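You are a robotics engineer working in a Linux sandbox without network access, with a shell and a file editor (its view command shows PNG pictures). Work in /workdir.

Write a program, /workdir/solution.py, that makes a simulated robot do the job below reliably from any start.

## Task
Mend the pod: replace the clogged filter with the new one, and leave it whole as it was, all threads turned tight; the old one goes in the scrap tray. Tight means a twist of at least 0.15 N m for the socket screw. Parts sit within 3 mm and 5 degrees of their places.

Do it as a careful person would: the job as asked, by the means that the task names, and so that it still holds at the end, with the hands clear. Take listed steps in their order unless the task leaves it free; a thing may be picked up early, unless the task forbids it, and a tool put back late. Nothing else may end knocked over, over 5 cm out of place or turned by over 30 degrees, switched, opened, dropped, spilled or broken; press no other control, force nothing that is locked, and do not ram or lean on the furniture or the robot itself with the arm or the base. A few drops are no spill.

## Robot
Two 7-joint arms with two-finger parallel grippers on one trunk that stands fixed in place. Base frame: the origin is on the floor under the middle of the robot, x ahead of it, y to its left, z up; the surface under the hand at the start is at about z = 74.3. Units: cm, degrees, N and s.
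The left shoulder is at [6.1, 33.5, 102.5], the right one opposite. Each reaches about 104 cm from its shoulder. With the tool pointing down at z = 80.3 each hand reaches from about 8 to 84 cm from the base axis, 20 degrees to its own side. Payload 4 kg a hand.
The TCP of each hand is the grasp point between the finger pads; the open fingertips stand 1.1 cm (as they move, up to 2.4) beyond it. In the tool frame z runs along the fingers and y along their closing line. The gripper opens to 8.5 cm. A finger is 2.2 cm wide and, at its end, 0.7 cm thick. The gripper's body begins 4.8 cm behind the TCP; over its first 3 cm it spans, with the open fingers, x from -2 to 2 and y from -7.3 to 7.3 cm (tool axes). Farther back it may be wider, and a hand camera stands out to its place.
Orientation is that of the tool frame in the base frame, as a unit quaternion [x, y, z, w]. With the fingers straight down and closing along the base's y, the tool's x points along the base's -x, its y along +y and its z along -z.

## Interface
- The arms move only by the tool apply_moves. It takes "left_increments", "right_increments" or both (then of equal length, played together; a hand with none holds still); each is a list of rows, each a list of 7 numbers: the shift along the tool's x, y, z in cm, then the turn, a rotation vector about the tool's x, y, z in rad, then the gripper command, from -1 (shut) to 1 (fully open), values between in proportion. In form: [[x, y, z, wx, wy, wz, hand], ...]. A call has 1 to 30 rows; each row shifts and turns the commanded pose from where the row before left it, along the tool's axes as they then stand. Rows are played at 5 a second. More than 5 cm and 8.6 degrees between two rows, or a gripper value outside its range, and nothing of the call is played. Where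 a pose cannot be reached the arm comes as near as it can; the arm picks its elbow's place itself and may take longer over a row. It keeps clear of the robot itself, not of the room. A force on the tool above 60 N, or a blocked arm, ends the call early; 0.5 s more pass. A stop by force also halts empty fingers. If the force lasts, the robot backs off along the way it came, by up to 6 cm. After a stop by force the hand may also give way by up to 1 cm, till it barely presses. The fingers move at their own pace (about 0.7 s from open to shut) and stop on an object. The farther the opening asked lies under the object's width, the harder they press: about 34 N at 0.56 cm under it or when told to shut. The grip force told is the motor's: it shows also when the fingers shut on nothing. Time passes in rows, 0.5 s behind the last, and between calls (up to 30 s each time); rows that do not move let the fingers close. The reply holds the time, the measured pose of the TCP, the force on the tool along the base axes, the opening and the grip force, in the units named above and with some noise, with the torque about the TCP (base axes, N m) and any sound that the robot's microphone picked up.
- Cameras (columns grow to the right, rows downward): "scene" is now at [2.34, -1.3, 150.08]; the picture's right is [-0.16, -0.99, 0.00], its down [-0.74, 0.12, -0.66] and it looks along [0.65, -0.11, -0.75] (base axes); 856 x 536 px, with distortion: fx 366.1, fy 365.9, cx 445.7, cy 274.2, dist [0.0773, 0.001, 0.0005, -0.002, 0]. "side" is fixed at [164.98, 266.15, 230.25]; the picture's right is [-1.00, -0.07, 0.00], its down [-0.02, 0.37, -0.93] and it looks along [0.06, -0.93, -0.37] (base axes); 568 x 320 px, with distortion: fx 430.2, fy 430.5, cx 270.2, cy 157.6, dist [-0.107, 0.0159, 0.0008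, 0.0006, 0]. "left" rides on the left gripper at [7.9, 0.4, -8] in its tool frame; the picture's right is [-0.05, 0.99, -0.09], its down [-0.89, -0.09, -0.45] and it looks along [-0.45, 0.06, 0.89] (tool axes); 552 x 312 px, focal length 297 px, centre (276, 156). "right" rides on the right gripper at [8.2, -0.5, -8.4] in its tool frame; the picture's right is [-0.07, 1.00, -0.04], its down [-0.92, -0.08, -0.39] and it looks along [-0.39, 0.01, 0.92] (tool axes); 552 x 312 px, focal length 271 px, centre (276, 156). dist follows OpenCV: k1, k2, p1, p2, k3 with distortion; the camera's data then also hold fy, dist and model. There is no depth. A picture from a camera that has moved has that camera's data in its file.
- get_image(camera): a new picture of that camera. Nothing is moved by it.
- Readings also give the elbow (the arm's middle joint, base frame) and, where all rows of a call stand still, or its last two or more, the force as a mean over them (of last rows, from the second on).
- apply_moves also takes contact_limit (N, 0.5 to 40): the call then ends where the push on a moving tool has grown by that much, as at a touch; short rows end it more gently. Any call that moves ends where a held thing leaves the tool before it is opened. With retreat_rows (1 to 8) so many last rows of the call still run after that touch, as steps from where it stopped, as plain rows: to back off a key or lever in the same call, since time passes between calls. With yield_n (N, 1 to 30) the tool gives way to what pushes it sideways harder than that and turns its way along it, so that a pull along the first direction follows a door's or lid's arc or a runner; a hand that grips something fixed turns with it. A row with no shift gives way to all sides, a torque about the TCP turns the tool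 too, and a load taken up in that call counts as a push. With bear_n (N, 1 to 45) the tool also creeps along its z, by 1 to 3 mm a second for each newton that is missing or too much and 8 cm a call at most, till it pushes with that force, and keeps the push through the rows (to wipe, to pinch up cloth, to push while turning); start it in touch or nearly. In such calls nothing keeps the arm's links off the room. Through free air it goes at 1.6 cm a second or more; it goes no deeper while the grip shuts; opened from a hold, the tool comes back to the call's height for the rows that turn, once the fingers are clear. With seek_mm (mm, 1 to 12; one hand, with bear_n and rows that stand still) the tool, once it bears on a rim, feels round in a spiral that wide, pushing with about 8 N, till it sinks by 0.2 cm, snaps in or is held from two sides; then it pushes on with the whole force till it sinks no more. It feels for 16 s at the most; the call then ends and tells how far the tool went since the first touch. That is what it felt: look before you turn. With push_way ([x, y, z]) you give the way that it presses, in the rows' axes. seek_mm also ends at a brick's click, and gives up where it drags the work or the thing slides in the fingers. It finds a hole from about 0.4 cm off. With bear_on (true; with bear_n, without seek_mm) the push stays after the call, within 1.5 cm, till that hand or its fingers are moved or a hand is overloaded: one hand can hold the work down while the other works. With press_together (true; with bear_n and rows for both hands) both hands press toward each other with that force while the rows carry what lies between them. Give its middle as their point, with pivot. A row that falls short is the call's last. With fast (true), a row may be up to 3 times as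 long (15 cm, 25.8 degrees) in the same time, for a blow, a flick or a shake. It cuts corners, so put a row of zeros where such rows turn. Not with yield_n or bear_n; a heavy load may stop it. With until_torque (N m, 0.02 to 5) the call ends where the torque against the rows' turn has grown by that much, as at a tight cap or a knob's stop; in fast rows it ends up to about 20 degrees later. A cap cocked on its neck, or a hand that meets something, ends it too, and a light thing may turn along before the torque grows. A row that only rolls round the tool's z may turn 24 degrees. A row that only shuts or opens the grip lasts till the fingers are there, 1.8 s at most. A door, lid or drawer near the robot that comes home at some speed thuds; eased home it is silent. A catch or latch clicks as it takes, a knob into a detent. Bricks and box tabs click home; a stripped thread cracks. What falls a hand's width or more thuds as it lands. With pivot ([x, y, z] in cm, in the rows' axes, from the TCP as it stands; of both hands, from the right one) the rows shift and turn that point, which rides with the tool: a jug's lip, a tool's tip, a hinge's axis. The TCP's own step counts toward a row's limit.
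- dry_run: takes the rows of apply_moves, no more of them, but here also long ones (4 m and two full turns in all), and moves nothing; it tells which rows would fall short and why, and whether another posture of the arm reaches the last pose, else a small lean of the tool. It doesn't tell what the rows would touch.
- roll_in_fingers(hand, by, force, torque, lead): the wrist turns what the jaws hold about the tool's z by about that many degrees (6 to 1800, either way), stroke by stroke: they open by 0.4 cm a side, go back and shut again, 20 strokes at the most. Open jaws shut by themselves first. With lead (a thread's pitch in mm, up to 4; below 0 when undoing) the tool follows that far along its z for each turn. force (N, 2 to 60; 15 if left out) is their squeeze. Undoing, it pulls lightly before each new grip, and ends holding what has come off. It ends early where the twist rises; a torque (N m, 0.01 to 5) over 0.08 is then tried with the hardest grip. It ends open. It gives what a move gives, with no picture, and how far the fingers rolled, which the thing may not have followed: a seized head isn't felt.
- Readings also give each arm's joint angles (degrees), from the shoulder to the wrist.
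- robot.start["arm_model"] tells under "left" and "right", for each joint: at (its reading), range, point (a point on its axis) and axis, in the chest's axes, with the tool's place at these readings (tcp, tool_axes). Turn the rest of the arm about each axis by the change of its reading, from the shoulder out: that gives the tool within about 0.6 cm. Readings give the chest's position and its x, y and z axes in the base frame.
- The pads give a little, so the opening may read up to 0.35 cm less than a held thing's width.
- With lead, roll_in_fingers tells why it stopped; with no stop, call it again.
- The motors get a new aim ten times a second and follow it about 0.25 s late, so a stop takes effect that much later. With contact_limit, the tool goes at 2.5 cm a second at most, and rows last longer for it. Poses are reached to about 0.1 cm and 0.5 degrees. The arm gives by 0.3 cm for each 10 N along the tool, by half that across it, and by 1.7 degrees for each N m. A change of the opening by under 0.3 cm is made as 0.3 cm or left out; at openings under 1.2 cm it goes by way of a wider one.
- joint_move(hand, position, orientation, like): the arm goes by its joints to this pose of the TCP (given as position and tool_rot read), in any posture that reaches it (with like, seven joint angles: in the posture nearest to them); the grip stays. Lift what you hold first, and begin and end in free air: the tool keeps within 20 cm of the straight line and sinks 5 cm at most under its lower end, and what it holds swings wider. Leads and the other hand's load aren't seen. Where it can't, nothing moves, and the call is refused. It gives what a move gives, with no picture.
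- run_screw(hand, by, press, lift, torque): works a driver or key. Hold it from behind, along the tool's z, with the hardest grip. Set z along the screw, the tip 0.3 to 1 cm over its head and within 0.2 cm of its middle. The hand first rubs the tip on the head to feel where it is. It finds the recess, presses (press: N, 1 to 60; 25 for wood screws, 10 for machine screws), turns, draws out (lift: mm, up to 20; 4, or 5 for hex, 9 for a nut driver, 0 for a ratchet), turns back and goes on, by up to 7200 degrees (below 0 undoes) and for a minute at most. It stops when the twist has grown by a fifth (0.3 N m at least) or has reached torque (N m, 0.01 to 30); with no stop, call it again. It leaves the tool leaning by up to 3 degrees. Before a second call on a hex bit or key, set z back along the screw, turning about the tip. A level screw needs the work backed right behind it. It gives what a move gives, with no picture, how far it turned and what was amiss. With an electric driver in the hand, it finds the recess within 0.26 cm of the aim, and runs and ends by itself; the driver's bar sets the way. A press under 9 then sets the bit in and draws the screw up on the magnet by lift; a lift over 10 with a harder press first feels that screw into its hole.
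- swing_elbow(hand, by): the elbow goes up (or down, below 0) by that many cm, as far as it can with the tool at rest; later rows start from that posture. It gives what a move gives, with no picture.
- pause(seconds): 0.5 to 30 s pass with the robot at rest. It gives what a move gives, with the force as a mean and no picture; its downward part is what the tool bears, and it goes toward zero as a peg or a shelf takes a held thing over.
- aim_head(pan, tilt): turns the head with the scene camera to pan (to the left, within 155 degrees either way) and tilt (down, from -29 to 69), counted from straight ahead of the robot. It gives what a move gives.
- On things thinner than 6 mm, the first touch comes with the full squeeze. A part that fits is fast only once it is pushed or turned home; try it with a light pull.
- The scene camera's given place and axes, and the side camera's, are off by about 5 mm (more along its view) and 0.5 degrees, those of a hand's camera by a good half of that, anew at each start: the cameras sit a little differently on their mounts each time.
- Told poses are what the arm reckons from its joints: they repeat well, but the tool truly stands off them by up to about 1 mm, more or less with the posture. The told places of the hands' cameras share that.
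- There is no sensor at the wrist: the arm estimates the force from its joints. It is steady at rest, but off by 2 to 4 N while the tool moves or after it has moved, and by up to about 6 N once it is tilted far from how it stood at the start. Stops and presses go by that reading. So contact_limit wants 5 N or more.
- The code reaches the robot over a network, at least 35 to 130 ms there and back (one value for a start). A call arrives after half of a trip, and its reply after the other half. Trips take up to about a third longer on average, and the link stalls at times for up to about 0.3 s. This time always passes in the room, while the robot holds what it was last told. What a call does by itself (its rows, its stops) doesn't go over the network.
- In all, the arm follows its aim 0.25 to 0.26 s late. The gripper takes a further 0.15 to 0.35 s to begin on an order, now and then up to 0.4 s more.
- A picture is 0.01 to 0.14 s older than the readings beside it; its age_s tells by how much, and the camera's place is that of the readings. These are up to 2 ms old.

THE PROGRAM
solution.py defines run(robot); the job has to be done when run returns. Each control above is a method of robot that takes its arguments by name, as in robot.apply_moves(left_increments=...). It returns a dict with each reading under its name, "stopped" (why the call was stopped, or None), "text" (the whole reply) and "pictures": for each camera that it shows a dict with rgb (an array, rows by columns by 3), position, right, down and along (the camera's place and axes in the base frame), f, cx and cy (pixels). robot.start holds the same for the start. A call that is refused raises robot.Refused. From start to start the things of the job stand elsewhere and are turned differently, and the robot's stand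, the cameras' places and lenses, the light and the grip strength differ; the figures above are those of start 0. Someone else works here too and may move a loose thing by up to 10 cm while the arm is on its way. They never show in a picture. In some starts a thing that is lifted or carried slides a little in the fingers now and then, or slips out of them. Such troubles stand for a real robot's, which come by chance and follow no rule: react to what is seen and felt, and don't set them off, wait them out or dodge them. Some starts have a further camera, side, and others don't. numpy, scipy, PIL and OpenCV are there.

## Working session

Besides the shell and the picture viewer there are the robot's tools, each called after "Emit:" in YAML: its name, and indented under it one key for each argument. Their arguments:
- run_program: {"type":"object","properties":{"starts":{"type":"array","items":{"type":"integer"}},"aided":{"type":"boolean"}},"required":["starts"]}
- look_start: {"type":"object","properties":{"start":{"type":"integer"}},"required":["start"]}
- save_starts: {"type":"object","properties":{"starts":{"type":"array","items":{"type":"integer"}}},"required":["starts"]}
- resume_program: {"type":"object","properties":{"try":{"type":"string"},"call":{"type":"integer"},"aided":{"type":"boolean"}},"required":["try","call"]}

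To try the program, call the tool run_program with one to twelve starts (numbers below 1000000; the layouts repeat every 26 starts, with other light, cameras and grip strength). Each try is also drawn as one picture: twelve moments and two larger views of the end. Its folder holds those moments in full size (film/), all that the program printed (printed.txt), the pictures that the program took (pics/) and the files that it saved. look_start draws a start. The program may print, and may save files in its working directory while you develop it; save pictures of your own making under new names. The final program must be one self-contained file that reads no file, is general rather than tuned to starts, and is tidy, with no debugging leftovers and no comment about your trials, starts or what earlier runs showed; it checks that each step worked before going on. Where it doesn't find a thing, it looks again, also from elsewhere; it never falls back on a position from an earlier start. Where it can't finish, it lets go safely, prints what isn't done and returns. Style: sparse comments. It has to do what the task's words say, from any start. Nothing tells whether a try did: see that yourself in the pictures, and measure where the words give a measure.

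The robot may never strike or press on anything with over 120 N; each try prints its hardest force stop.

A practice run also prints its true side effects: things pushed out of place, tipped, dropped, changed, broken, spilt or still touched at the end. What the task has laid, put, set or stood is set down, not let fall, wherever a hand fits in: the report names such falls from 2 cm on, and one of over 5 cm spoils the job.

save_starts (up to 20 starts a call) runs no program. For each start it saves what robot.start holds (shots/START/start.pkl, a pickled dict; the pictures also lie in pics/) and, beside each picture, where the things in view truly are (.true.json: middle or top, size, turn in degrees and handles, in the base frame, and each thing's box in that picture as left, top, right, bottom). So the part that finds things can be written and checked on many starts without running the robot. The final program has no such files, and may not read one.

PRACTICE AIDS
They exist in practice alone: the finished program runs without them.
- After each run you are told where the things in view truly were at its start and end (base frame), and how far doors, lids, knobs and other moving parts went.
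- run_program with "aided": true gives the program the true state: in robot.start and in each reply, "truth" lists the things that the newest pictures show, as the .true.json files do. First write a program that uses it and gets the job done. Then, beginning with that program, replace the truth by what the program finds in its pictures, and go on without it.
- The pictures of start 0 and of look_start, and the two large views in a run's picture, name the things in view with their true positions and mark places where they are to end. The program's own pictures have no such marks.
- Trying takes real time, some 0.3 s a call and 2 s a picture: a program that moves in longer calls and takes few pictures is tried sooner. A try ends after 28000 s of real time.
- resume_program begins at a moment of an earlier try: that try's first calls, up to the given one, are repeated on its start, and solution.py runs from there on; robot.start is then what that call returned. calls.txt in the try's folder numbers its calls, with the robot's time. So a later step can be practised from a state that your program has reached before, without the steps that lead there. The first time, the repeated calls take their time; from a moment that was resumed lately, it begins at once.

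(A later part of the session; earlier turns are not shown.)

```bash
cd /workdir && cat src/f_handling.py
```

```text
from e_bench import *
# ---------------------------------------------------------------- finding, taking and putting down

HOVER = 3.5


def cheapest(options, surcharge):
    """The best of the (cost, *choice) options, or None. The slow surcharge is reckoned only where it can matter."""
    least, best = np.inf, None
    for cost, *choice in sorted(options, key=lambda option: option[0])[:1500]:
        if cost < least and (total := cost + surcharge(*choice)) < least:
            least, best = total, choice
    return best


class Handler:
    """Works with one arm while the other one rests or watches."""

    def __init__(self, robot):
        self.link, self.bench = Link(robot), Bench()
        self.arms = [Arm(self.link, side) for side in ("left", "right")]
        self.arm = self.watcher = None
        self.failed = []

    def room(self, arm, pose):
        hand = gripper(max(arm.width, arm.opening))
        others = [(gripper(other.width), other.pose) for other in self.arms if other is not arm]
        room = min(self.bench.room(hand, pose, arm.held), gap(hand, pose, others))
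        return min(room, self.bench.room(arm.held.shape, pose @ arm.hold, arm.held)) if arm.held else room

    def travel(self, arm, goal):
        """Goes to the pose in a line that is drawn in to the arm's reach and rises over what is in the way."""
        ends = []
        for pose in (arm.aim, goal):
            lean, bearing, twist = arm.attitude(pose)
            ends.append(np.r_[place_of(pose), lean, bearing + twist])
        change = ends[1] - ends[0]
        poses, lifts = [], []
        for state in np.linspace(*ends, int(max(norm(change[:3]) / 3, norm(change[3:]) / 8)) + 2):
            pose, lift = nudge(state[:6]) @ downward(state[6]), 0
            margin = min(2.0, *(0.4 + norm(state - end) / 4 for end in ends))
            while lift < 30 and self.room(arm, shift(z=lift) @ pose) < margin:
                lift += 1
            poses.append(pose)
            lifts.append(lift)
        for i, pose in enumerate(poses):
            pose = shift(z=max(lift - 2 * max(0, abs(i - k) - 1) for k, lift in enumerate(lifts))) @ pose
            wrist = arm.wrist(pose)
            poses[i] = shift(*wrist * (1, 1, 0) * min(0, arm.reach / norm(wrist) - 1)) @ pose
        arm.move(poses + [goal], stride=4.5)

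    def rest(self, arm):
        if arm:
            arm.opening = WIDE
            self.travel(arm, arm.home)

    def use(self, arm):
        """Makes this the working arm (or none)."""
        if arm is not self.arm:
            self.rest(self.arm)
            self.arm = arm

    def watch(self, point, sweep):
        """Aims the other hand's camera at the point from its own side, best along the working hand's closing line."""
        arm = next(other for other in self.arms if other is not self.arm)
        across = np.cross(Z, point - self.arm.shoulder)
        across *= np.sign(arm.shoulder[1]) / norm(across)
        options = []
        for heading, dip, roll, distance in product(range(-135, 136, 15), (15, 25, 35), AROUND, (24, 28, 32)):
            camera = upright(point, heading) @ turn(Y * (90 + dip)) @ turn(Z * roll) @ shift(0, 2.5, -distance)
            pose = camera @ inv(arm.camera)
            if (arm.shoulder + arm.wrist(pose) - point) @ across > 16:
                aside = wrap(heading - yaw_of(self.arm.aim) - 90, 180)
                options.append((arm.strain(pose) / 2 + (aside / 30) ** 2 + (dip / 25) ** 2 + distance / 4, pose))
        swept = [(gripper(self.arm.width), pose) for pose in sweep]
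        for cost, pose in sorted(options, key=lambda option: option[0]):
            if cost < np.inf and self.room(arm, pose) > 3 and gap(gripper(WIDE), pose, swept) > 3:
                note("watch", cost, arm.attitude(pose), (pose @ arm.camera)[:3, 2], self.arm.aim[:3, 1])  #DEV
                self.watcher = arm
                return self.travel(arm, pose)
        raise Mishap("there is no place to watch from")

    def gauge(self):
        """Corrects the hold of the key by the pictures of both hands. Returns how far that moves its tip."""
        arm, bench = self.arm, self.bench
        views = [self.watcher.view(), arm.view()]
        views[0].hands.append((gripper(arm.width), arm.pose))
        for view in views:
            bench.register(view)
        pads, was = arm.pads, arm.pose @ arm.hold
        sunk = np.arange(-1, 1.6, 0.06)[:, None] * -Z
        guesses = sorted((views[0].slide(KEY, pads @ turn(Y * tilt) @ inv(pads) @ was, sunk, 1)
                          for tilt in np.arange(-15, 15.1, 0.5)), key=lambda guess: -guess[0])
        fits = [fit(views, KEY, guess, (0.2, 0.1, 0.3, 0, 2, 0), pads, 3) for _, guess in guesses[:5]]
        score, seen = best_of((np.mean([view.match(KEY, pose) for view in views]), pose) for pose in fits)
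        note("gauge", [v.match(KEY, seen) for v in views], step_of(inv(was) @ seen)[[0, 1, 2, 4]], show=(views[0], bench.key, seen))  #DEV
        if views[0].match(KEY, seen) < SURE:
            raise Mishap("the key does not show in the fingers")
        arm.hold = inv(arm.pose) @ seen
        return norm(place_of(seen - was))

    def dismiss(self):
        self.rest(self.watcher)
        self.watcher = None

    def feel_pod(self):
        """Touches the pod's top with the shut fingers. Returns how much higher it is than thought."""
        arm = self.arm
        point = carry(self.bench.pod.pose, (0, 2.8 * np.sign(arm.shoulder[1]), POD_TOP))
        pose = min((upright(point) @ downward(yaw, pitch) @ shift(z=-tips(0)) for yaw in AROUND for pitch in LEANS),
                   key=lambda pose: self.strain(arm, pose))
        corners = mirrored((x, 0, z + tips(0) - tips(WIDE)) for x, z in PAD_OUTLINE)
        pose = shift(z=point[2] - carry(pose, corners)[:, 2].min()) @ pose
        arm.opening = 0.0
        self.travel(arm, shift(z=2.5) @ pose)
        note("feel", tilt_of(pose))  #DEV
        return arm.feel(pose)

    def sight_pod(self, first):
        """Measures the pod's pose with the first arm, and with the second one how far the two disagree."""
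        arm, bench, pod = self.arm, self.bench, self.bench.pod
        top = carry(pod.pose, 7.5 * Z)
        views = [self.look(top, 28)] + [self.look(top, 19, twists) for twists in ((-50, -30), (50, 30)) if first]
        arm.calibrate(views)
        for view in views:
            view.screens = view.hands + bench.obstacles(but=pod)
        offsets = np.concatenate([grid(3, 0.2) + z * Z for z in (-1, 0, 1)])
        pose = views[0].slide(pod.shape, pod.pose, offsets, 2)[1]
        pose = fit(views[:1], pod.shape, pose, (1, 1, 1, 0, 0, 3), reach=8)
        pose = fit(views, pod.shape, pose, (1, 1, 1, 0, 0, 3))
        note("pod", step_of(pose), [view.match(pod.shape, pose) for view in views], show=(views[-1], pod, pose))  #DEV
        if min(view.match(pod.shape, pose) for view in views) < SURE:
            raise Stuck("the pod does not show where it was seen")
        if first:
            pod.pose = pose.copy()
        pose[2, 3] = pod.pose[2, 3] + self.feel_pod()
        pose = fit(views, pod.shape, pose, (1, 1, 0, 0, 0, 3))
        note("pod", step_of(pose), [view.match(pod.shape, pose) for view in views], show=(views[-1], pod, pose))  #DEV
        error = place_of(pose) - place_of(pod.pose)
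        if first:
            pod.pose, bench.table = pose, pose[2, 3]
        else:
            arm.bias, arm.aim = -error, shift(*-error) @ arm.aim

    def viewpoints(self, arm, point, distance, twists=(0,)):
        """Tool poses from which the arm's camera sees the point, with their strain, the easiest first."""
        bearing = np.degrees(np.arctan2(*(point - arm.shoulder)[1::-1]))
        poses = [upright(point, bearing) @ turn(Y * -lean) @ downward(twist) @ shift(*-carry(arm.camera, (0, -2.5, distance)))
                 for lean in range(0, 66, 5) for twist in twists]
        return sorted(((arm.strain(pose), pose) for pose in poses), key=lambda option: option[0])

    def nearest_arm(self, point):
        return min(self.arms, key=lambda arm: self.viewpoints(arm, point, 28)[0][0] + 0.5 * (arm is not self.arm))

    def look(self, point, distance, twists=(0, -30, 30)):
        if not self.arm.held:
            self.arm.opening = WIDE
        for farther in (0, 2, 4, 8):
            for strain, pose in self.viewpoints(self.arm, point, distance + farther, twists):
                if strain < np.inf and self.room(self.arm, pose) > 1.2:
                    self.travel(self.arm, pose)
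                    return self.arm.view()
        raise Mishap("there is no place to look from")

    def overview(self, pan):
        self.use(None)
        self.link.call("aim_head", pan=float(pan), tilt=50)
        view, pod = self.link.view("scene"), self.bench.pod
        if pod.pose is not None:
            view.screens = self.bench.obstacles(but=pod)
            seen = fit([view], pod.shape, view.slide(pod.shape, pod.pose, grid(3.5, 0.2))[1], (1, 1, 0, 0, 0, 0), reach=2)
            view.camera = pod.pose @ inv(seen) @ view.camera
        return view

    def search(self, thing):
        """Finds a thing: around where it was, then with the head, then from above all over the table."""
        bench = self.bench

        def seen_from_above(point):
            try:
                self.use(self.nearest_arm(point))
                return bench.spot(self.look(point, 34), thing)
            except Mishap:
                return False

        def seen_by_head(pan):
            if not bench.spot(self.overview(pan), thing):
                return False
            thing.lose()
            return seen_from_above(place_of(thing.last_seen))

        near = carry(bench.pod.pose, 7 * X) if thing.last_seen is None else np.r_[thing.last_seen[:2, 3], bench.table]
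        points = sorted((np.array([x, y, bench.table]) for x in (54, 68, 82) for y in range(-50, 70, 28)),
                        key=lambda point: norm(point - near))
        if not (seen_from_above(near) or seen_by_head(near[1] * 0.7) or any(seen_from_above(point) for point in points)):
            raise Stuck(f"the {thing.name} is nowhere to be seen")

    def expect(self, thing, slack):
        """Checks with the hand's camera that the thing is where it should be, and finds it anew if not."""
        view, was = self.arm.view(), thing.pose
        if not self.bench.follow(view, thing):
            thing.lose()
            self.bench.spot(view, thing)
        if thing.pose is None or norm(carry(thing.pose - was, thing.shape.core), axis=1).max() > slack:
            raise Mishap(f"the {thing.name} is not where it should be")

    def strain(self, arm, pose):
        return (arm.strain(pose) + arm.strain(shift(z=HOVER) @ pose)) / 2

    def cramp(self, thing, pose, opening):
        """How little room the fingers have at this pose and on their way down to it; infinite where they have none."""
        margins = (opening - 1.6, 0, 0.08), (opening + 0.4, 0, 0.15), (opening, 2, 0.5), (opening, HOVER, 0.5)
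        if any(self.bench.room(gripper(width), shift(z=z) @ pose, thing) < margin for width, z, margin in margins):
            return np.inf
        return 12 * max(0, 0.45 - self.bench.room(gripper(opening), shift(z=0.5) @ pose, thing))

    def plan(self, thing, goals):
        """The easiest arm and grip for taking the thing to one of the goals, if there are any."""
        options = []
        for arm, grip in product(self.arms, thing.grips):
            cost = self.strain(arm, thing.pose @ grip.pose) + 0.6 * (arm is not self.arm) + 2 * self.failed.count(id(grip))
            if cost < np.inf and (cost := cost + self.cramp(thing, thing.pose @ grip.pose, grip.opening)) < np.inf:
                options += [(cost + self.strain(arm, goal @ grip.pose) + 0.5 * k / len(goals), arm, grip, goal)
                            for k, goal in enumerate(goals)]
        best = cheapest(options, lambda _, grip, goal: self.cramp(thing, goal @ grip.pose, grip.opening))
        if best: arm, grip, goal = best; note("plan", thing.name, arm.side, *[np.r_[norm(a[0]), a[2]] for a in (arm.attitude(thing.pose @ grip.pose), arm.attitude(goal @ grip.pose))], place_of(goal))  #DEV
        return best and best[:2]

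    def held_view(self):
        view = self.arm.view()
        view.screens = view.hands + self.bench.obstacles(but=self.arm.held)
        return view

    def check_hold(self):
        """Corrects the hold if the thing has sunk or swung between the pads. Returns whether it has."""
        arm, shape = self.arm, self.arm.held.shape
        if arm.held is self.bench.key:
            if self.watcher is None:
                self.watch(carry(arm.held.pose, 3 * Z), [shift(z=z) @ arm.aim for z in (-6, -3, 0)])
            return self.gauge() > 0.3
        view, pads, was = self.held_view(), arm.pads, arm.pose @ arm.seen_hold
        sunk = view.slide(shape, was, np.arange(0.2, 1.5, 0.05)[:, None] * -Z, 1)[1]
        offsets = grid(1.2, 0.1)[:, [0, 2, 1]] @ pads[:3, :3].T
        swung = sorted((view.slide(shape, pads @ turn(Y * tilt) @ inv(pads) @ was, offsets, 1)
                        for tilt in range(-45, 46, 5)), key=lambda guess: -guess[0])
        fits = [(odds, fit([view], shape, guess, (give, 0.04, give, 0, swing, 0), pads, 3)) for odds, guess, give, swing
                in [(0.17, was, 0.05, 0.5), (0.1, sunk, 0.1, 2)] + [(0, guess, 0.3, 5) for _, guess in swung[:4]]]
        _, seen = best_of((view.match(shape, pose) + odds, pose) for odds, pose in fits)
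        slid = norm(carry(seen - was, shape.core), axis=1).max() > 0.12
        note("SLID" if slid else "gauge", [view.match(shape, p) for _, p in fits], step_of(inv(pads) @ seen @ inv(was) @ pads)[[0, 2, 4]], show=(view, arm.held, seen))  #DEV
        if slid:
            arm.hold, arm.seen_hold = inv(arm.pose) @ seen @ inv(arm.seen_hold) @ arm.hold, inv(arm.pose) @ seen
            note("hold", truth=(arm.held, arm.pose @ arm.hold))  #DEV
        return slid

    def take(self, thing, arm, grip):
        self.use(arm)
        arm.opening = grip.opening
        self.travel(arm, shift(z=HOVER) @ thing.pose @ grip.pose)
        self.expect(thing, 1.5)
        self.failed.append(id(grip))
        arm.move([shift(z=HOVER - 1) @ thing.pose @ grip.pose])
        arm.creep(thing.pose @ grip.pose)
        self.expect(thing, 0.5)
        arm.move([thing.pose @ grip.pose])
        arm.set_fingers(grip.squeeze)
        if abs(arm.width - grip.width) > 0.35 or arm.read("gripper_force") < 8:
            arm.set_fingers(grip.opening)
            raise Mishap(f"the fingers did not close on the {thing.name}")
        self.failed.pop()
        arm.held, arm.grip = thing, grip
        arm.hold = nudge(step_of(inv(arm.pose) @ thing.pose @ grip.pose) * (1, 0, 1, 0, 1, 0)) @ inv(grip.pose)
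        seen = fit([self.held_view()], thing.shape, arm.pose @ arm.hold, (0.1, 0.05, 0.1, 0, 0.5, 0), arm.pads, 4)
        arm.seen_hold = inv(arm.pose) @ seen
        note("taken", arm.width, arm.read("gripper_force"), truth=(thing, arm.pose @ arm.hold))  #DEV
        thing.origin, start = thing.pose, arm.aim
        lifted = shift(z=self.bench.clearing(thing, thing.pose) + 0.8) @ start
        for _ in range(3):
            with suppress(Resistance):
                return arm.creep(lifted, force=16)
        arm.lower(start, 0.3)
        self.release(thing.origin)
        raise Fast(f"the {thing.name} does not come away")

    def release(self, place):
        arm = self.arm
        arm.held.pose, arm.held = place, None
        arm.play([shift(z=0.2) @ arm.aim])
        arm.set_fingers(arm.grip.opening)
        arm.move([shift(z=HOVER) @ arm.aim], stride=1.5)

    def put(self, goals):
        """Sets the held thing down at the easiest of the goals, lets go and checks that it has stayed there."""
        arm, thing, pecks = self.arm, self.arm.held, 0
        for _ in range(7):
            options = [(self.strain(arm, goal @ inv(arm.hold)) + 0.5 * k / len(goals), goal) for k, goal in enumerate(goals)]
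            best = cheapest(options, lambda goal: self.cramp(thing, goal @ inv(arm.hold), arm.grip.opening))
            if best is None:
                raise Mishap(f"the {thing.name} cannot be put there as it is held")
            goal = best[0]
            height = self.bench.clearing(thing, goal)
            self.travel(arm, shift(z=height + 1.2) @ goal @ inv(arm.hold))
            if self.check_hold():
                pecks = 0
            elif pecks > (30 if height > 0.8 else 0):
                break
            elif arm.lower(goal @ inv(arm.hold), height, slice(pecks, 2 * pecks + 5)):
                note("put", thing.name, place_of(thing.pose) - place_of(goal))  #DEV
                self.release(goal)
                self.dismiss()
                return self.expect(thing, 0.4)
            else:
                pecks = 2 * pecks + 5
        raise Mishap(f"the {thing.name} did not go down into its place")

    def turned(self, thing, places):
        """The places, each in the turns about the vertical that make no difference to the thing."""
        return [turn_about(place_of(place), Z * yaw) @ place for place in places
                for yaw in (range(0, 360, 30) if thing.is_round else [0])]

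    def stopovers(self, thing, near):
        """Lists of places to leave the thing for a while, the upright ones first."""
        if thing is self.bench.key:
            return [[thing.home]]
        return [self.turned(thing, self.bench.free_places(thing, rest, near)) for rest in thing.rests[:2]]

    def recover(self):
        """Backs away upward after a mishap, and sets down what is still held."""
        arm = self.arm
        if arm is None:
            return
        with suppress(Mishap):
            arm.creep(shift(z=2) @ arm.aim)
        with suppress(Mishap):
            self.dismiss()
        for places in self.stopovers(arm.held, place_of(arm.pose)) if arm.held else ():
            with suppress(Mishap):
                if arm.held:
                    self.put(places)
        if arm.held:
            self.let_go()

    def let_go(self):
        """Lowers the held thing, however it is held, until it touches down, and opens the fingers."""
        arm, thing = self.arm, self.arm.held
        with suppress(Mishap):
            for place in self.bench.free_places(thing, thing.rests[-1], place_of(arm.pose), 1):
                lowest = carry(thing.pose, thing.shape.corners)[:, 2].min()
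                self.travel(arm, shift(*(place - thing.pose)[:2, 3], self.bench.table + 3 - lowest) @ arm.aim)
        with suppress(Mishap):
            arm.creep(shift(z=self.bench.table - arm.aim[2, 3]) @ arm.aim)
        if arm.held:
            arm.held = None
            thing.lose()
        arm.set_fingers(arm.grip.opening)
        arm.play([shift(z=HOVER) @ arm.aim], stride=1.5)

    def persist(self, step, *arguments, tries=10):
        for _ in range(tries):
            try:
                return step(*arguments)
            except Mishap as mishap:
                print(f"Trying again: {mishap}.")
                last = mishap
                self.recover()
        raise Stuck(last)

    def stages(self, thing, goals):
        yield from goals
        middle = np.array([52, np.clip(thing.pose[1, 3], -8, 8), self.bench.table])
        yield from self.stopovers(thing, middle if tilt_of(thing.pose) < 10 else (middle + place_of(thing.pose)) / 2)

    def bring(self, thing, *choices):
        """Takes the thing to a place of the first choice within reach, if need be by way of a place on the table."""
        goals = [self.turned(thing, places) for places in choices]
        for _ in range(4):
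            if thing.pose is None:
                self.search(thing)
            for stage in self.stages(thing, goals):
                if plan := self.plan(thing, stage):
                    break
            else:
                thing.lose()
                raise Mishap(f"no hand can take the {thing.name} where it is")
            self.take(thing, *plan)
            self.put(stage)
            if any(stage is places for places in goals):
                return
        raise Mishap(f"the {thing.name} cannot be brought to its place")
```

```bash
cd /workdir && cat src/g_job.py src/z_dev.py; cat build.py; cat ed.py
```

```text
from f_handling import *
# ---------------------------------------------------------------- the screws

PLAY = 4  # of the key in a socket, to either side
TIGHT = 0.5  # N m: well over the 0.15 asked for, so that the twist stands clear of the reading's noise
CLEAR = -1.6
UNDO, TIGHTEN = 1, -1


class Thread:
    """A screw's place in the pod, and how the held key drives it there. Depths are the key's, under the head's top."""

    def __init__(self, handler, screw, side):
        self.handler, self.screw, self.side = handler, screw, side
        self.turns, self.tight = 0.0, False  # turns out from tight
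        self.start = self.end = self.flats = None
        self.offset = np.zeros(3)

    def seat_at(self, rise):
        return self.handler.bench.pod.pose @ shift(0, self.side * SCREW_Y, PLATE_SEAT - THREAD + rise)

    @property
    def mouth(self):
        return self.seat_at(THREAD)

    @property
    def rise(self):
        return np.clip(self.turns * LEAD, 0, THREAD)

    @property
    def top(self):
        return carry(self.seat_at(self.rise), SCREW_TOP * Z)

    @property
    def depth(self):
        return self.top[2] - self.handler.bench.key.pose[2, 3]

    def key_at(self, depth, yaw, aside=0.0):
        return upright(self.top + self.offset + aside - depth * Z, yaw) @ inv(self.handler.arm.hold)

    def arc(self, depth, start, end, aside=0.0, step=8.35):
        return [self.key_at(depth, yaw, aside) for yaw in np.linspace(start, end, int(abs(end - start) / step) + 2)[1:]]

    def sweep(self, arm, hold):
        """Cost and ends of the best range of the key's yaw, a multiple of 60, in which the arm can work here."""
        strains = [arm.strain(upright(carry(self.mouth, (SCREW_TOP - CLEAR) * Z), yaw) @ inv(hold))
                   for yaw in range(0, 360, 10)] * 2
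        return min((max(strains[k:k + span // 10 + 2]) + 600 / span, 10 * k + 5, 10 * k + 5 + span)
                   for span in (240, 180, 120, 60) for k in range(36))

    def approach(self, way):
        """Brings the key over the screw and the other hand's camera beside it, and feels the key's height."""
        handler, arm = self.handler, self.handler.arm
        cost, *ends = self.sweep(arm, arm.hold)
        if cost == np.inf:
            raise Mishap("the key cannot be turned as it is held")
        self.start, self.end = ends[::way]
        self.offset = np.zeros(3)
        handler.travel(arm, self.key_at(CLEAR, self.start))
        handler.watch(self.top + 5 * Z, self.arc(CLEAR, ends[0] - 30, ends[1] + 10, step=20))
        self.gauge()
        beside = -1.7 * handler.bench.pod.pose[:3, 0]
        arm.move([self.key_at(-0.6, self.start, beside)])
        self.offset[2] = arm.feel(self.key_at(SCREW_TOP - SHANK + self.rise, self.start, beside))
        arm.move([self.key_at(CLEAR, self.start)])
        if self.gauge() > 0.25:
            self.offset[2] = 0

    def gauge(self):
        arm, moved = self.handler.arm, self.handler.gauge()
        change = arm.grip.pose @ arm.hold
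        if change[2, 3] < -1 or tilt_of(change) > 6:
            raise Mishap("the key has shifted in the fingers")
        return moved

    def rub(self, yaw, angle, radius, aside):
        """Rubs the key on the head in a growing spiral while it turns by that angle, then presses it down."""
        poses = [self.key_at(0.3, yaw + angle * k / 24 + PLAY * np.sin(1.3 * k),
                             aside + radius * k / 24 * np.array([np.cos(0.9 * k), np.sin(0.9 * k), 0])) for k in range(25)]
        self.handler.arm.play(poses + [self.key_at(SOCKET + 0.05, yaw + angle, aside)], stride=0.5, until_torque=1.0)

    @property
    def seated(self):
        return self.depth > 0.6 * SOCKET

    def seat(self, way):
        """Gets the key into the socket, at the angle of its flats if that is known. Returns the key's yaw."""
        arm = self.handler.arm
        tries = [(self.flats, aside) for aside in sunflower(3, 0.1) if self.flats is not None]
        for flats, aside in tries + [(None, aside) for aside in sunflower(20, 0.075)]:
            yaw = self.start if flats is None else self.start + way * (((flats - self.start) * way + 2) % 60 - 2)
            self.swing(self.key_at(CLEAR, yaw, aside))
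            self.gauge()
            arm.move([self.key_at(-0.3, yaw, aside)])
            arm.play([self.key_at(SOCKET + 0.05, yaw, aside)], stride=0.5)
            first = self.depth  #DEV
            if not self.seated:
                angle, radius = (60 * way, 0.25) if flats is None else (0, 0.4)
                self.rub(yaw, angle, radius, aside)
                yaw += angle
            note("peck", flats is None, first, self.depth, aside[:2], self.offset)  #DEV
            if self.seated:
                self.offset[:2] += 0.7 * (self.handler.bench.key.pose[:2, 3] - self.top[:2] - self.offset[:2])
                return yaw
            self.draw_out(yaw)
        raise Mishap("the key does not go into the socket")

    def swing(self, pose):
        """Turns the lifted key about its shaft to that pose, by the way that the wrist allows."""
        arm = self.handler.arm
        angle = arm.attitude(pose)[2] - arm.attitude(arm.aim)[2]
        angle += wrap(yaw_of(pose @ arm.hold) - yaw_of(arm.aim @ arm.hold) - angle)
        tip = place_of(pose @ arm.hold)
        arm.move([turn_about(tip, Z * back) @ pose for back in np.linspace(-angle, 0, int(abs(angle) / 15) + 2)[1:]],
                 swing=16, stride=8, fast=True)

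    def draw_out(self, yaw):
        for twist in (0, 5, -5, 10, -10):
            self.handler.arm.play([self.key_at(self.depth, yaw + twist), self.key_at(CLEAR, yaw + twist)], stride=0.7)
            if self.depth < CLEAR + 0.4:
                return
        raise Mishap("the key jams in the socket")

    def finish_stroke(self, start, end):
        self.flats, self.turns = end, self.turns + (end - start) / 360
        self.screw.pose = self.seat_at(self.rise)
        self.draw_out(end)

    @property
    def free(self):
        return self.turns > THREAD / LEAD + 0.02

    def undo(self):
        """Turns the screw just out of its thread, for a loose one can jam. It stays standing in the plate."""
        self.approach(UNDO)
        while not self.free:
            yaw = self.seat(UNDO)
            end = min(self.end, yaw + 360 * (THREAD / LEAD - self.turns) + 20)
            if not self.handler.arm.play(self.arc(SOCKET, yaw, end + PLAY), until_torque=2.0):
                raise Mishap("the key could not be turned")
            note("stroke", self.depth, self.turns, self.handler.arm.read("contact_force"), self.handler.arm.read("ft_torque"))  #DEV
            self.finish_stroke(yaw, end)

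    def wind(self, yaw):
        """One stroke that tightens, in small steps. Returns whether the screw held against the key."""
        arm = self.handler.arm
        idle = [arm.read("ft_torque")[2]]
        for step in np.array_split(np.arange(self.end - PLAY, yaw, 8)[::-1], (yaw - self.end + 20) // 16):
            arm.play([self.key_at(SOCKET + 0.2, angle) for angle in step])
            loaded = arm.read("ft_torque")[2]
            if loaded - np.clip(np.median(idle), -0.3, 0.2) > TIGHT:
                arm.play([self.key_at(SOCKET + 0.2, step[-1] + PLAY + 2)])
                note("eased", loaded, arm.read("ft_torque")[2], idle, self.depth, self.turns + (step[-1] - yaw) / 360)  #DEV
                if loaded - arm.read("ft_torque")[2] > TIGHT - 0.15:
                    self.turns = (self.rise + SOCKET - self.depth) / LEAD
                    self.draw_out(step[-1] + PLAY + 2)
                    return True
            idle.append(loaded)
        note("wind", self.depth, self.turns, min(idle), max(idle))  #DEV
        self.finish_stroke(yaw, self.end)
        return False

    def tighten(self):
        """Turns the screw in until it holds against the key, by whose height its head must then be down."""
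        self.approach(TIGHTEN)
        while not self.wind(self.seat(TIGHTEN)):
            if self.turns < -3:
                raise Stuck("a screw does not take hold")
        if self.rise > THREAD / 2:
            raise Mishap("a screw holds before its head is down")
        self.tight, self.screw.pose = True, self.seat_at(0)


# ---------------------------------------------------------------- the job

class Job:
    def __init__(self, robot):
        self.handler = Handler(robot)
        self.bench = self.handler.bench
        self.threads = [Thread(self.handler, screw, side) for screw, side in zip(self.bench.screws, (1, -1))]

    def on_pod(self, z):
        return self.bench.pod.pose @ shift(z=z)

    def find_things(self):
        handler, bench = self.handler, self.bench
        for arm in handler.arms:
            arm.unfold()
        if not any(bench.spot(handler.overview(pan), bench.pod) for pan in (8, -20, 35)):
            raise Stuck("the pod is nowhere to be seen")
        nearest = handler.nearest_arm(place_of(bench.pod.pose))
        for arm in sorted(handler.arms, key=lambda arm: arm is not nearest):
            handler.use(arm)
            handler.sight_pod(arm is nearest)
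        view = handler.overview(0.7 * bench.pod.pose[1, 3])
        bench.pod.shape = BODY
        for thing, z in ((bench.old, FILTER_SEAT), (bench.valve, VALVE_SEAT), (bench.plate, PLATE_SEAT)):
            thing.pose = self.on_pod(z)
        for thread in self.threads:
            thread.screw.pose = thread.seat_at(0)
        missing = [thing for thing in (bench.key, bench.rack, bench.tray) if not bench.spot(view, thing)]
        bench.survey(view)
        bench.spot(view, bench.new)
        bench.new.lose()
        for thing in missing + [bench.new]:
            handler.search(thing)

    def find_key_home(self):
        handler, rack, key = self.handler, self.bench.rack, self.bench.key
        for thing in (rack, key):
            if thing.pose is None:
                handler.search(thing)
        handler.use(handler.nearest_arm(place_of(rack.pose)))
        for distance, slack in ((26, 3), (19, 0.5)):
            handler.look(carry(rack.pose, RACK_TOP * Z), distance)
            handler.expect(rack, slack)
            key.home = min((rack.pose @ shift(0, y, KEY_FLOOR) for y in RACK_HOLES),
                           key=lambda hole: norm(place_of(hole - key.pose)))
            key.pose = upright(place_of(key.home), yaw_of(key.pose))
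        handler.expect(key, 1)
        key.home = upright(place_of(key.home), yaw_of(key.pose))

    def take_key(self, threads):
        handler, key = self.handler, self.bench.key
        cost, arm, grip = min(((handler.strain(arm, shift(z=2) @ key.pose @ grip.pose)
                                + sum(thread.sweep(arm, inv(grip.pose))[0] for thread in threads), arm, grip)
                               for arm, grip in product(handler.arms, KEY_GRIPS)), key=lambda option: option[0])
        if cost == np.inf:
            raise Stuck("no arm reaches both the key and the screws")
        note("key plan", cost, arm.attitude(key.pose @ grip.pose))  #DEV
        handler.take(key, arm, grip)

    def drive(self, threads, action):
        handler, key = self.handler, self.bench.key
        if key.pose is None or tilt_of(key.pose) > 10:
            handler.bring(key, [key.home])
        if threads:
            self.take_key(threads)
            for thread in threads:
                action(thread)
                handler.dismiss()
            handler.put([key.home])

    def on_table(self, thing):
        return self.bench.free_places(thing, np.eye(4), place_of(self.bench.pod.pose))

    def undo_screws(self):
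        self.drive([thread for thread in self.threads if not thread.free], Thread.undo)

    def take_out_screw(self, thread):
        bench = self.bench
        self.undo_screws()
        holes = [bench.rack.pose @ shift(0, y, SCREW_FLOOR) for y in RACK_HOLES]
        holes.sort(key=lambda hole: norm(place_of(hole - bench.key.home)))
        try:
            self.handler.bring(thread.screw, [holes[1 + self.threads.index(thread)]], self.on_table(thread.screw))
        except Fast:
            thread.turns -= 0.5
            raise

    def set_aside(self, thing):
        self.handler.bring(thing, self.on_table(thing))

    def scrap(self):
        handler, tray = self.handler, self.bench.tray
        tray.lose()
        handler.search(tray)
        handler.bring(self.bench.old, [tray.pose @ shift(z=TRAY_FLOOR)])

    def fit_in(self, thing, z):
        self.handler.bring(thing, [self.on_pod(z)])

    def put_in_screw(self, thread):
        self.handler.bring(thread.screw, [thread.mouth])
        thread.turns, thread.flats = THREAD / LEAD, None

    def tighten_screws(self):
        self.drive([thread for thread in self.threads if not thread.tight], Thread.tighten)

    def steps(self):
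        bench = self.bench
        return [("find the parts", self.find_things),
                ("find the key's place", self.find_key_home),
                ("undo the screws", self.undo_screws),
                ("take out the first screw", self.take_out_screw, self.threads[0]),
                ("take out the second screw", self.take_out_screw, self.threads[1]),
                ("take off the suction plate", self.set_aside, bench.plate),
                ("take off the touch valve", self.set_aside, bench.valve),
                ("put the clogged filter in the scrap tray", self.scrap),
                ("fit the new filter", self.fit_in, bench.new, FILTER_SEAT),
                ("fit the touch valve", self.fit_in, bench.valve, VALVE_SEAT),
                ("fit the suction plate", self.fit_in, bench.plate, PLATE_SEAT),
                ("put in the first screw", self.put_in_screw, self.threads[0]),
                ("put in the second screw", self.put_in_screw, self.threads[1]),
                ("tighten the screws and put the key back", self.tighten_screws)]


def run(robot):
    robot = dev_start(robot)  #DEV
    job = Job(robot)
    steps = job.steps()
    try:
        while steps:
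            note("STEP", steps[0][0], job=job)  #DEV
            job.handler.persist(*steps[0][1:])
            del steps[0]
        print("The pod is mended.")
    except (Stuck, robot.Refused) as reason:
        print(f"Stopped: {reason}. Not done: {'; '.join(step[0] for step in steps)}.")
        with suppress(Stuck, robot.Refused):
            job.handler.recover()
    with suppress(Mishap, robot.Refused):
        job.handler.use(None)
    dev_end(job)  #DEV
import pickle, sys, time, builtins
np.set_printoptions(suppress=True, precision=2, linewidth=200)
D = dict(robot=None, log=None, t=0, n=0, truth=[], shot=0)
def fmt(a):
    if isinstance(a, (float, np.floating)): return f"{a:.2f}"
    if isinstance(a, (list, tuple)): return "[" + " ".join(map(fmt, a)) + "]"
    if isinstance(a, np.ndarray): return fmt(a.tolist())
    return str(a)
class Spy:
    def __init__(s, r): s.r = r; s.start = r.start; s.Refused = r.Refused
    def __getattr__(s, k):
        if k.startswith('__'): raise AttributeError(k)
        def f(**kw):
            out = getattr(s.r, k)(**kw); D['n'] += 1; D['t'] = out.get('t', D['t'])
            if k == 'get_image':
                D['truth'] = out.get('truth') or []
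                builtins.print(D['n'], D['t'], *[f"| {t['name'].split()[-2][:3]}{t['name'].split()[-1][:3]} {fmt(t['centre'])} y{t['yaw']} t{t.get('tilt')}" for t in D['truth'] if 'centre' in t], file=D['tru'])
            return out
        return f
    def __getstate__(s): return {}
def dev_start(robot):
    D['log'] = open('log.txt', 'w', buffering=1); D['trace'] = open('trace.txt', 'w', buffering=1); D['tru'] = open('truth.txt', 'w', buffering=1); D['t0'] = time.process_time()
    return Spy(robot)
def dev_end(job): print('t', D['t'], 'calls', D['n'], 'cpu', round(time.process_time() - D['t0']))
def print(*a):
    builtins.print(*a)
    if D['log']: builtins.print('PRINT', D['n'], *a, file=D['log'])
MID = {'hex key': 5.7, 'suction plate': 1.65, 'touch valve': 1.4, 'clogged filter': 1.5, 'new filter': 1.5, 'socket screw': 1.05, 'scrap tray': 1.5, 'pod': 7.85}
def versus(thing, pose):
    if pose is None or thing.name not in MID: return ''
    c = carry(pose, MID[thing.name] * Z); name = 'suction plate' if thing.name == 'pod' else thing.name
    T = [t for t in D['truth'] if t['name'].endswith(name) and 'centre' in t]
    if not T: return f' at {fmt(c)} tilt {tilt_of(pose):.1f}'
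    t = min(T, key=lambda t: norm(c - t['centre']))
    return f" ERR {fmt(c - t['centre'])} yaw {yaw_of(pose):.1f}/{t['yaw'] + 90} tilt {tilt_of(pose):.1f}/{t['tilt']}"
def note(*a, show=None, truth=None, job=None):
    s = ' '.join(map(fmt, a))
    if show:
        view, thing, pose = show; s += versus(thing, pose)
        if D['log']:
            D['shot'] += 1; s += f" #{D['shot']}"; v = copy(view); v.image = None; v.grains = {}
            v.rgb = cv2.imencode('.png', view.rgb)[1]
            plain = lambda L: [(sh.__dict__, p) for sh, p in L]
            v.screens, v.hands = plain(view.screens), plain(view.hands)
            pickle.dump(dict(view=v.__dict__, name=thing.name, shape=thing.shape.__dict__, pose=pose, was=thing.pose, truth=D['truth'], text=s), open(f"s{D['shot']:03}.pkl", 'wb'))
    if truth: s += versus(*truth)
    builtins.print(D['n'], D['t'], s, file=D['log'] or sys.stdout)
def trace(arm, options):
    r = arm.link.reply
    ex = [x for x in r['text'].split('\n') if not x.startswith(('t:', 'left_', 'right_', 'chest', 'head', 'left joints', 'right joints', 'stops so far'))]
    builtins.print(D['n'], D['t'], sys._getframe(2).f_code.co_name, sys._getframe(3).f_code.co_name, arm.side[0], fmt(place_of(arm.pose)), 'd', fmt(place_of(arm.pose) - place_of(arm.aim)), fmt(turn_of(arm.pose @ inv(arm.aim))), 'F', arm.read('contact_force'), arm.read('ft_torque')[2], 'w', arm.read('gripper_width'), arm.read('gripper_force'), [round(q) for q in arm.read('joint angles')], ex or '', file=D['trace'])
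    if ex: note('reply', sys._getframe(2).f_code.co_name, [x[:150] for x in ex])
import glob,re,sys
final='final' in sys.argv
out=''
for f in sorted(glob.glob('/workdir/src/[a-h]_*.py')):
    s=re.sub(r'^from [a-h]_\w+ import \*\n','',open(f).read(),flags=re.M)
    out+=('\n\n' if out else '')+s
if final: out=''.join(l for l in out.splitlines(True) if '#DEV' not in l)
else:
    out+='\n\n'+open('/workdir/src/z_dev.py').read()
    for a in sys.argv[1:]: out+='\n'+open(a).read()
open('/workdir/solution.py','w').write(out)
print(len(out.splitlines()),'lines')
def sub(f,a,b):
    import glob
    f=glob.glob(f'/workdir/src/{f}_*.py')[0]; s=open(f).read(); assert s.count(a)==1,(f,s.count(a),a[:60]); open(f,'w').write(s.replace(a,b))
def span(f,a,z,b):
    """replace from the start of a up to (not including) z"""
    import glob
    f=glob.glob(f'/workdir/src/{f}_*.py')[0]; s=open(f).read(); assert s.count(a)==1,(f,s.count(a),a[:60]); i=s.index(a); j=s.index(z,i+1) if z else len(s); open(f,'w').write(s[:i]+b+s[j:])
```

```bash
cd /workdir && ls && grep -n "def sight_pod" -A32 src_v3/f_handling.py; cat t3.py; cat pk.sh lg.sh sv.py; ls tries 2>/dev/null | tail -15
```

```text
build.py
d_col.py
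d_parts.py
d_parts2.py
d_pod.py
dev.py
df.py
ed.py
lg.sh
lib0.py
lib1.py
mont.py
pics
pk.sh
pq.py
runs
shots
sl.py
slides.py
so.py
solution.py
src
src_v1
src_v2
src_v3
start0
sv.py
t1.py
t2.py
t3.py
t4.py
t5.py
t6.py
t_find.py
tc.sh
tr.py
tu.sh
xb.sh
xl.py
xo.sh
xt.py
73:    def sight_pod(self, first):
74-        arm, bench, pod = self.arm, self.bench, self.bench.pod
75-        top = carry(pod.pose, 7.5 * Z)
76-        if first:
77-            views = [self.look(top, 28), self.look(top, 19, (-50, -30)), self.look(top, 19, (50, 30))]
78-        else:
79-            views = [self.look(top, 28)]
80-        arm.calibrate(views)
81-        for view in views:
82-            view.screens = view.hands + bench.obstacles(but=pod)
83-        offsets = np.concatenate([grid(3, 0.2) + z * Z for z in (-1, 0, 1)]) if first else grid(0.6, 0.1)
84-        pose = views[0].slide(pod.shape, pod.pose, offsets, 2)[1]
85-        pose = fit(views[:1], pod.shape, pose, (1, 1, 1, 0, 0, 3) if first else (0.2, 0.2, 0.05, 0, 0, 0.3), reach=8)
86-        pose = fit(views, pod.shape, pose, (1, 1, 1, 0, 0, 3)) if first else pose
87-        note("pod", step_of(pose), [view.match(pod.shape, pose) for view in views], show=(views[-1], pod, pose))  #DEV
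88-        if min(view.match(pod.shape, pose) for view in views) < SURE:
89-            raise Stuck("the pod does not show where it was seen")
90-        error = place_of(pose) - place_of(pod.pose)
91-        if first:
92-            pod.pose, bench.table = pose, pose[2, 3]
93-        else:
94-            arm.bias, arm.aim = -error, shift(*-error) @ arm.aim
95-
96-    def viewpoints(self, arm, point, distance, twists=(0,)):
97-        """Tool poses from which the arm's camera sees the point, with their strain, the easiest first."""
98-        bearing = np.degrees(np.arctan2(*(point - arm.shoulder)[1::-1]))
99-        poses = [upright(point, bearing) @ turn(Y * -lean) @ downward(twist) @ shift(*-carry(arm.camera, (0, -2.5, distance)))
100-                 for lean in range(0, 66, 5) for twist in twists]
101-        return sorted(((arm.strain(pose), pose) for pose in poses), key=lambda option: option[0])
102-
103-    def nearest_arm(self, point):
104-        return min(self.arms, key=lambda arm: self.viewpoints(arm, point, 28)[0][0] + 0.5 * (arm is not self.arm))
105-
import sys,pickle; sys.path.insert(0,'src')
from f_handling import *
import f_handling as F
np.set_printoptions(precision=2,suppress=True)
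for g in SCREW_GRIPS[:9]:
    P=carry(g.pose,np.concatenate(gripper(1.3).solids[:1])); print(round(180-tilt_of(g.pose)),P[:,2].min().round(2),carry(inv(g.pose),[[0,0,1.3],[0,0,2.1]])[:,[0,2]].ravel(),end='; ')
print()
class R: start=pickle.load(open('shots/1/start.pkl','rb'))
F.note=lambda *a,**k: print(a[2][0],round(a[3],1),round(a[4][0]),end=' | ')
for x,y,yaw in((69.9,-2.7,-10),(70.6,-9.2,-8),(71.5,-12,-12),(72,3,0),(71,13.7,10),(71.2,26.5,14),(64,23,9),(72,30,15)):
    h=Handler(R); b=h.bench; b.pod.pose=upright((x,y,74.3),yaw); b.pod.shape=BODY; b.plate.pose=b.pod.pose@shift(z=6.2); b.rack.pose=b.pod.pose@shift(-.5,26); b.key.pose=b.rack.pose@shift(0,4.5,.6)
    print(x,y,end=': ')
    for side in (1,-1):
        s=b.screws[0]; s.pose=b.pod.pose@shift(0,side*6.32,6.2)
        for hy in (-1,-5):
            if not h.plan(s,h.turned(s,[b.rack.pose@shift(0,hy,3.7)])): print('NONE',end=' | ')
    print()
#!/bin/bash
for d in /workdir/runs/$(printf %03d $1)_*; do echo -n "${d##*start}: "; awk '$3=="peck"{n++} $3=="stroke"||$3=="wind"{printf "%s", (n>9?"("n")":n); n=0} $3=="eased"{printf "%dE ",n;n=0} $3=="SLID"{printf "s"} $3=="watch"{printf " w"} $3=="rim"{printf "r"} $1=="PRINT"{printf "[!%d] ",$2;n=0} $3=="taken"{printf " %s%d:",($4<1.6?"S":$4<2.25?"K":$4<2.6?"V":$4<4?"F":"P"),$5}' $d/log.txt; echo; done
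#!/bin/bash
# lg.sh run start from to [exclude-regex] [file]
d=$(ls -d /workdir/runs/$(printf %03d $1)_*start$2 /workdir/runs/$(printf %03d $1)_*start$2_* 2>/dev/null | head -1)
awk -v a=$3 -v b=$4 '{n=($1=="PRINT")?$2:$1} n>=a && n<=b' $d/${6:-log}.txt | grep -Ev "${5:-^$}" | sed -E 's/^([0-9]+) [0-9.]+ /\1 /; s/([^0-9])0\.([0-9])/\1.\2/g; s/-\.00/0/g; s/([ \[])\.00/\10/g; s/, / /g' | cut -c1-${W:-150}
"""sv.py RUNGLOB n1 n2 ... [s=scale] [c=cols] [crop=WxH] : overlay saved fits"""
import sys,glob,pickle,re
sys.path.insert(0,'/workdir/src')
from b_vision import *
def mk(d):
    s=Shape.__new__(Shape); s.__dict__.update(d); return s
def loadshot(f):
    D=pickle.load(open(f,'rb')); v=View.__new__(View); v.__dict__.update(D['view'])
    v.rgb=cv2.imdecode(v.rgb,1); v.image=cv2.GaussianBlur(v.rgb.astype(np.float32),(0,0),0.7)
    v.screens=[(mk(s),p) for s,p in v.screens]; v.hands=[(mk(s),p) for s,p in v.hands]
    D['view']=v; D['shape']=mk(D['shape']); return D
def draw(view,items,sc=2,crop=None,label=''):
    im=cv2.resize(np.ascontiguousarray(view.rgb[...,::-1]),None,fx=sc,fy=sc,interpolation=cv2.INTER_CUBIC); allp=[]
    for (shape,pose),col in zip(items,[(255,0,255)]*99):
        if pose is None: continue
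        _,px,n,_=view.edges(shape,pose); allp.append(px)
        for p,q in zip(px,n):
            c=((p+.5)*sc-.5); t=q[::-1]*[1,-1]*1.0
            cv2.line(im,tuple(np.round((c-t)*16).astype(int).tolist()),tuple(np.round((c+t)*16).astype(int).tolist()),col,1,cv2.LINE_AA,4)
    if crop:
        a=np.concatenate(allp) if allp else []; c=((a.min(0)+a.max(0))/2*sc) if len(a) else view.size*sc/2
        im=cv2.getRectSubPix(im,crop,(round(c[0]),round(c[1])))
    cv2.putText(im,label,(4,14),0,0.45,(0,255,255),1)
    return im
def sheet(ims,cols,name='a'):
    h=max(i.shape[0] for i in ims); w=max(i.shape[1] for i in ims)
    W=np.zeros((h*((len(ims)+cols-1)//cols),w*cols,3),np.uint8)
    for k,i in enumerate(ims): W[k//cols*h:k//cols*h+i.shape[0],k%cols*w:k%cols*w+i.shape[1]]=i
    cv2.imwrite(f'/workdir/pics/{name}.png',W)
def rundir(tag):
    r,s=tag.split(':'); return glob.glob(f'/workdir/runs/{int(r):03}_*start{s}')[0] if glob.glob(f'/workdir/runs/{int(r):03}_*start{s}') else glob.glob(f'/workdir/runs/{int(r):03}_*start{s}_*')[0]
if __name__=='__main__':
    o=dict(s='1',c='3',crop=''); ims=[]
    for a in sys.argv[1:]:
        if '=' in a: k,v=a.split('='); o[k]=v
    crop=tuple(map(int,o['crop'].split('x'))) if o['crop'] else None
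    for a in sys.argv[1:]:
        if ':' in a: d=rundir(a); tag=a
        elif '=' not in a:
            lo,_,hi=a.partition('-')
            for n in range(int(lo),int(hi or lo)+1):
                D=loadshot(f'{d}/s{n:03}.pkl'); ims.append(draw(D['view'],[(D['shape'],D['pose'])],float(o['s']),crop,f'{tag}#{n} '+D['text'][:34]))
    sheet(ims,min(int(o['c']),len(ims)))
```

View /workdir/start0/pics/000_scene.png

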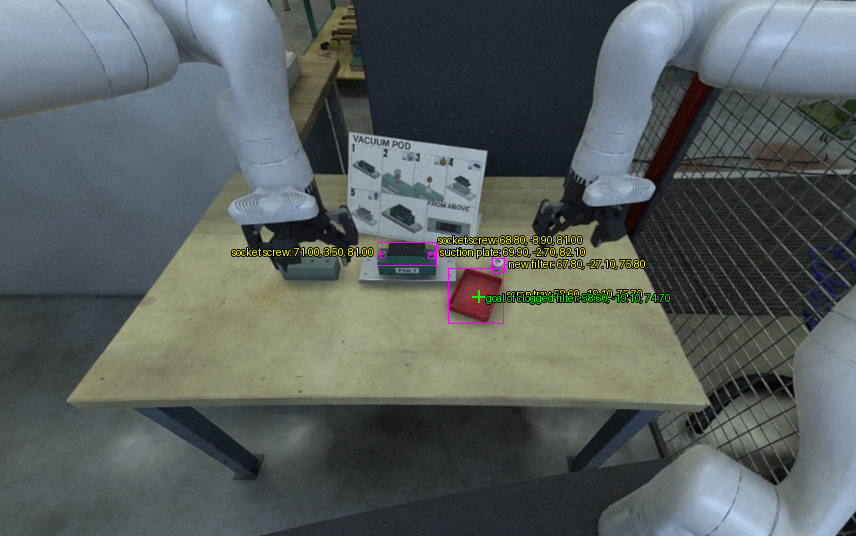

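```bash
cd /workdir && ./pk.sh 33 && W=170 ./lg.sh 33 1 0 40 | head -40; grep -n "resistance" runs/033_*start1/log.txt runs/033_*start9/log.txt runs/033_*start14/log.txt
```

```text
0:  K33: w[!52] [!78] [!98] [!118] [!138] [!158] [!178] [!198] [!218] [!238] [!239] [!241] 
1:  K57: w4111111 w1111111 w S32:[!250]  S30: P29: V23: F28: F28:rrrr V28: P28: S29: S32: K57: w1111111E  w1111111E  w[!809] [!810] 
10:  K41: w4111111111111 w111111511231211111111111211 wr S22:s S22: P24: V19: F19:[!575]  F23: F20:rr V19: P24: S23:[!684]  S22: S23:r K41: w211111111111E  w211111111111111111111111E  wr[!1256] [!1257] 
11:  K87: w2111111 w111111111 w S53: S58: P52: V51: F51: F51:r V51: P59: S53: S55: K88: w1111111E [!609]  w K88:[!643]  w K88: w1111111E  w[!860] [!861] 
14:  K97: w2111211 w1111111 w S56:[!241]  S54: P56: V47: F56: F46: V55: P56: S62: S55: K96: w1111111E  w2111111E  w[!787] [!788] 
2:  K95: w1111111 w111[!151]  w K95: w1111 w S48:[!273] [!281] [!289] [!292] [!303] [!310] [!313] [!316] [!319] [!322] [!323] [!325] 
3:  K40: w1111111 w111[!150]  w K40: w1111 w S21: S21:r P23: V19:[!329] [!337] [!376] [!378] 
5:  K54: w111111111 w21111111111111111111111111 w S32:[!377] [!396] [!408] [!429] [!438] [!466] [!469] [!472] [!475] [!478] [!479] [!481] 
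6:  K63: w(13)11[!328]  w K63: w[!537]  w K63: w[!746]  w K63: w[!955]  wr K63: w[!1045]  w[!1060] [!1065] [!1068] [!1071] [!1074] [!1075] [!1077] 
9:  K40: w1111111111111 w11111111111111111111111111 w S22:[!405]  S21: P23:s V23: F22: F23: V23: P23: S22: S23:r K39: w2111111111111E  w1111111111111111111111111E  w[!1122] [!1123] 
0 STEP find the parts
4 spot pod [.53 .67 .68] ERR [-.50 -.61 .25] yaw 7.8/8.0 tilt .0/0 #1
10 calibrated [-.26 .19 -.25 .01 .12 .02] [.83 .52 .82]
10 pod [67.42 20.26 73.96 0 0 7.97] [.81 .85 .78] ERR [.12 -.04 -.09] yaw 8.0/8.0 tilt .0/0 #2
11 feel 180.00
17 felt -.02 [-1.30 .50 -.80]
17 pod [67.42 20.26 73.94 0 0 7.96] [.81 .85 .78] ERR [.12 -.04 -.11] yaw 8.0/8.0 tilt .0/0 #3
20 calibrated [.06 -.22 -.49 .04 .05 -.19] [.79]
20 pod [67.26 20.19 73.91 0 0 8.03] [.87] ERR [-.04 -.11 -.14] yaw 8.0/8.0 tilt .0/0 #4
21 feel 156.00
26 felt .10 [-.50 1.10 .30]
26 pod [67.26 20.20 74.05 0 0 7.99] [.87] ERR [-.04 -.10 0] yaw 8.0/8.0 tilt .0/0 #5
29 spot hex key [.34 .52] ERR [.16 -.21 -.06] yaw 7.8/8.0 tilt .0/0 #6
29 spot rack [.79] #7
29 tray [65.81 -14.54] [10.49 12.56] 20.80 .97
29 spot new filter [.41 .42 .68] ERR [.21 .12 -.06] yaw -.0/55.0 tilt .0/0 #8
31 spot new filter [.46 .79] ERR [.08 -.01 -.06] yaw -.0/55.0 tilt .0/0 #9
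31 STEP find the key's place
34 follow rack .86 [-.10 .21 0 0 0 .25] #10
37 follow rack .91 [.01 -.05 0 0 0 .07] #11
38 follow hex key .75 [0 0 0 -.49 -.13 .17] ERR [.03 .03 -.06] yaw 8.0/8.0 tilt .5/0 #12
38 STEP undo the screws
38 key plan 7.48 [[-.47 -.20 0] 17.42 -9.46]
40 follow hex key .80 [0 0 0 .27 -.17 .07] ERR [.02 0 -.06] yaw 8.0/8.0 tilt .4/0 #13
runs/033_start1/log.txt:143:PRINT 250 Trying again: the left hand met resistance.
runs/033_start9/log.txt:257:PRINT 405 Trying again: the right hand met resistance.
runs/033_start14/log.txt:139:PRINT 241 Trying again: the left hand met resistance.
```

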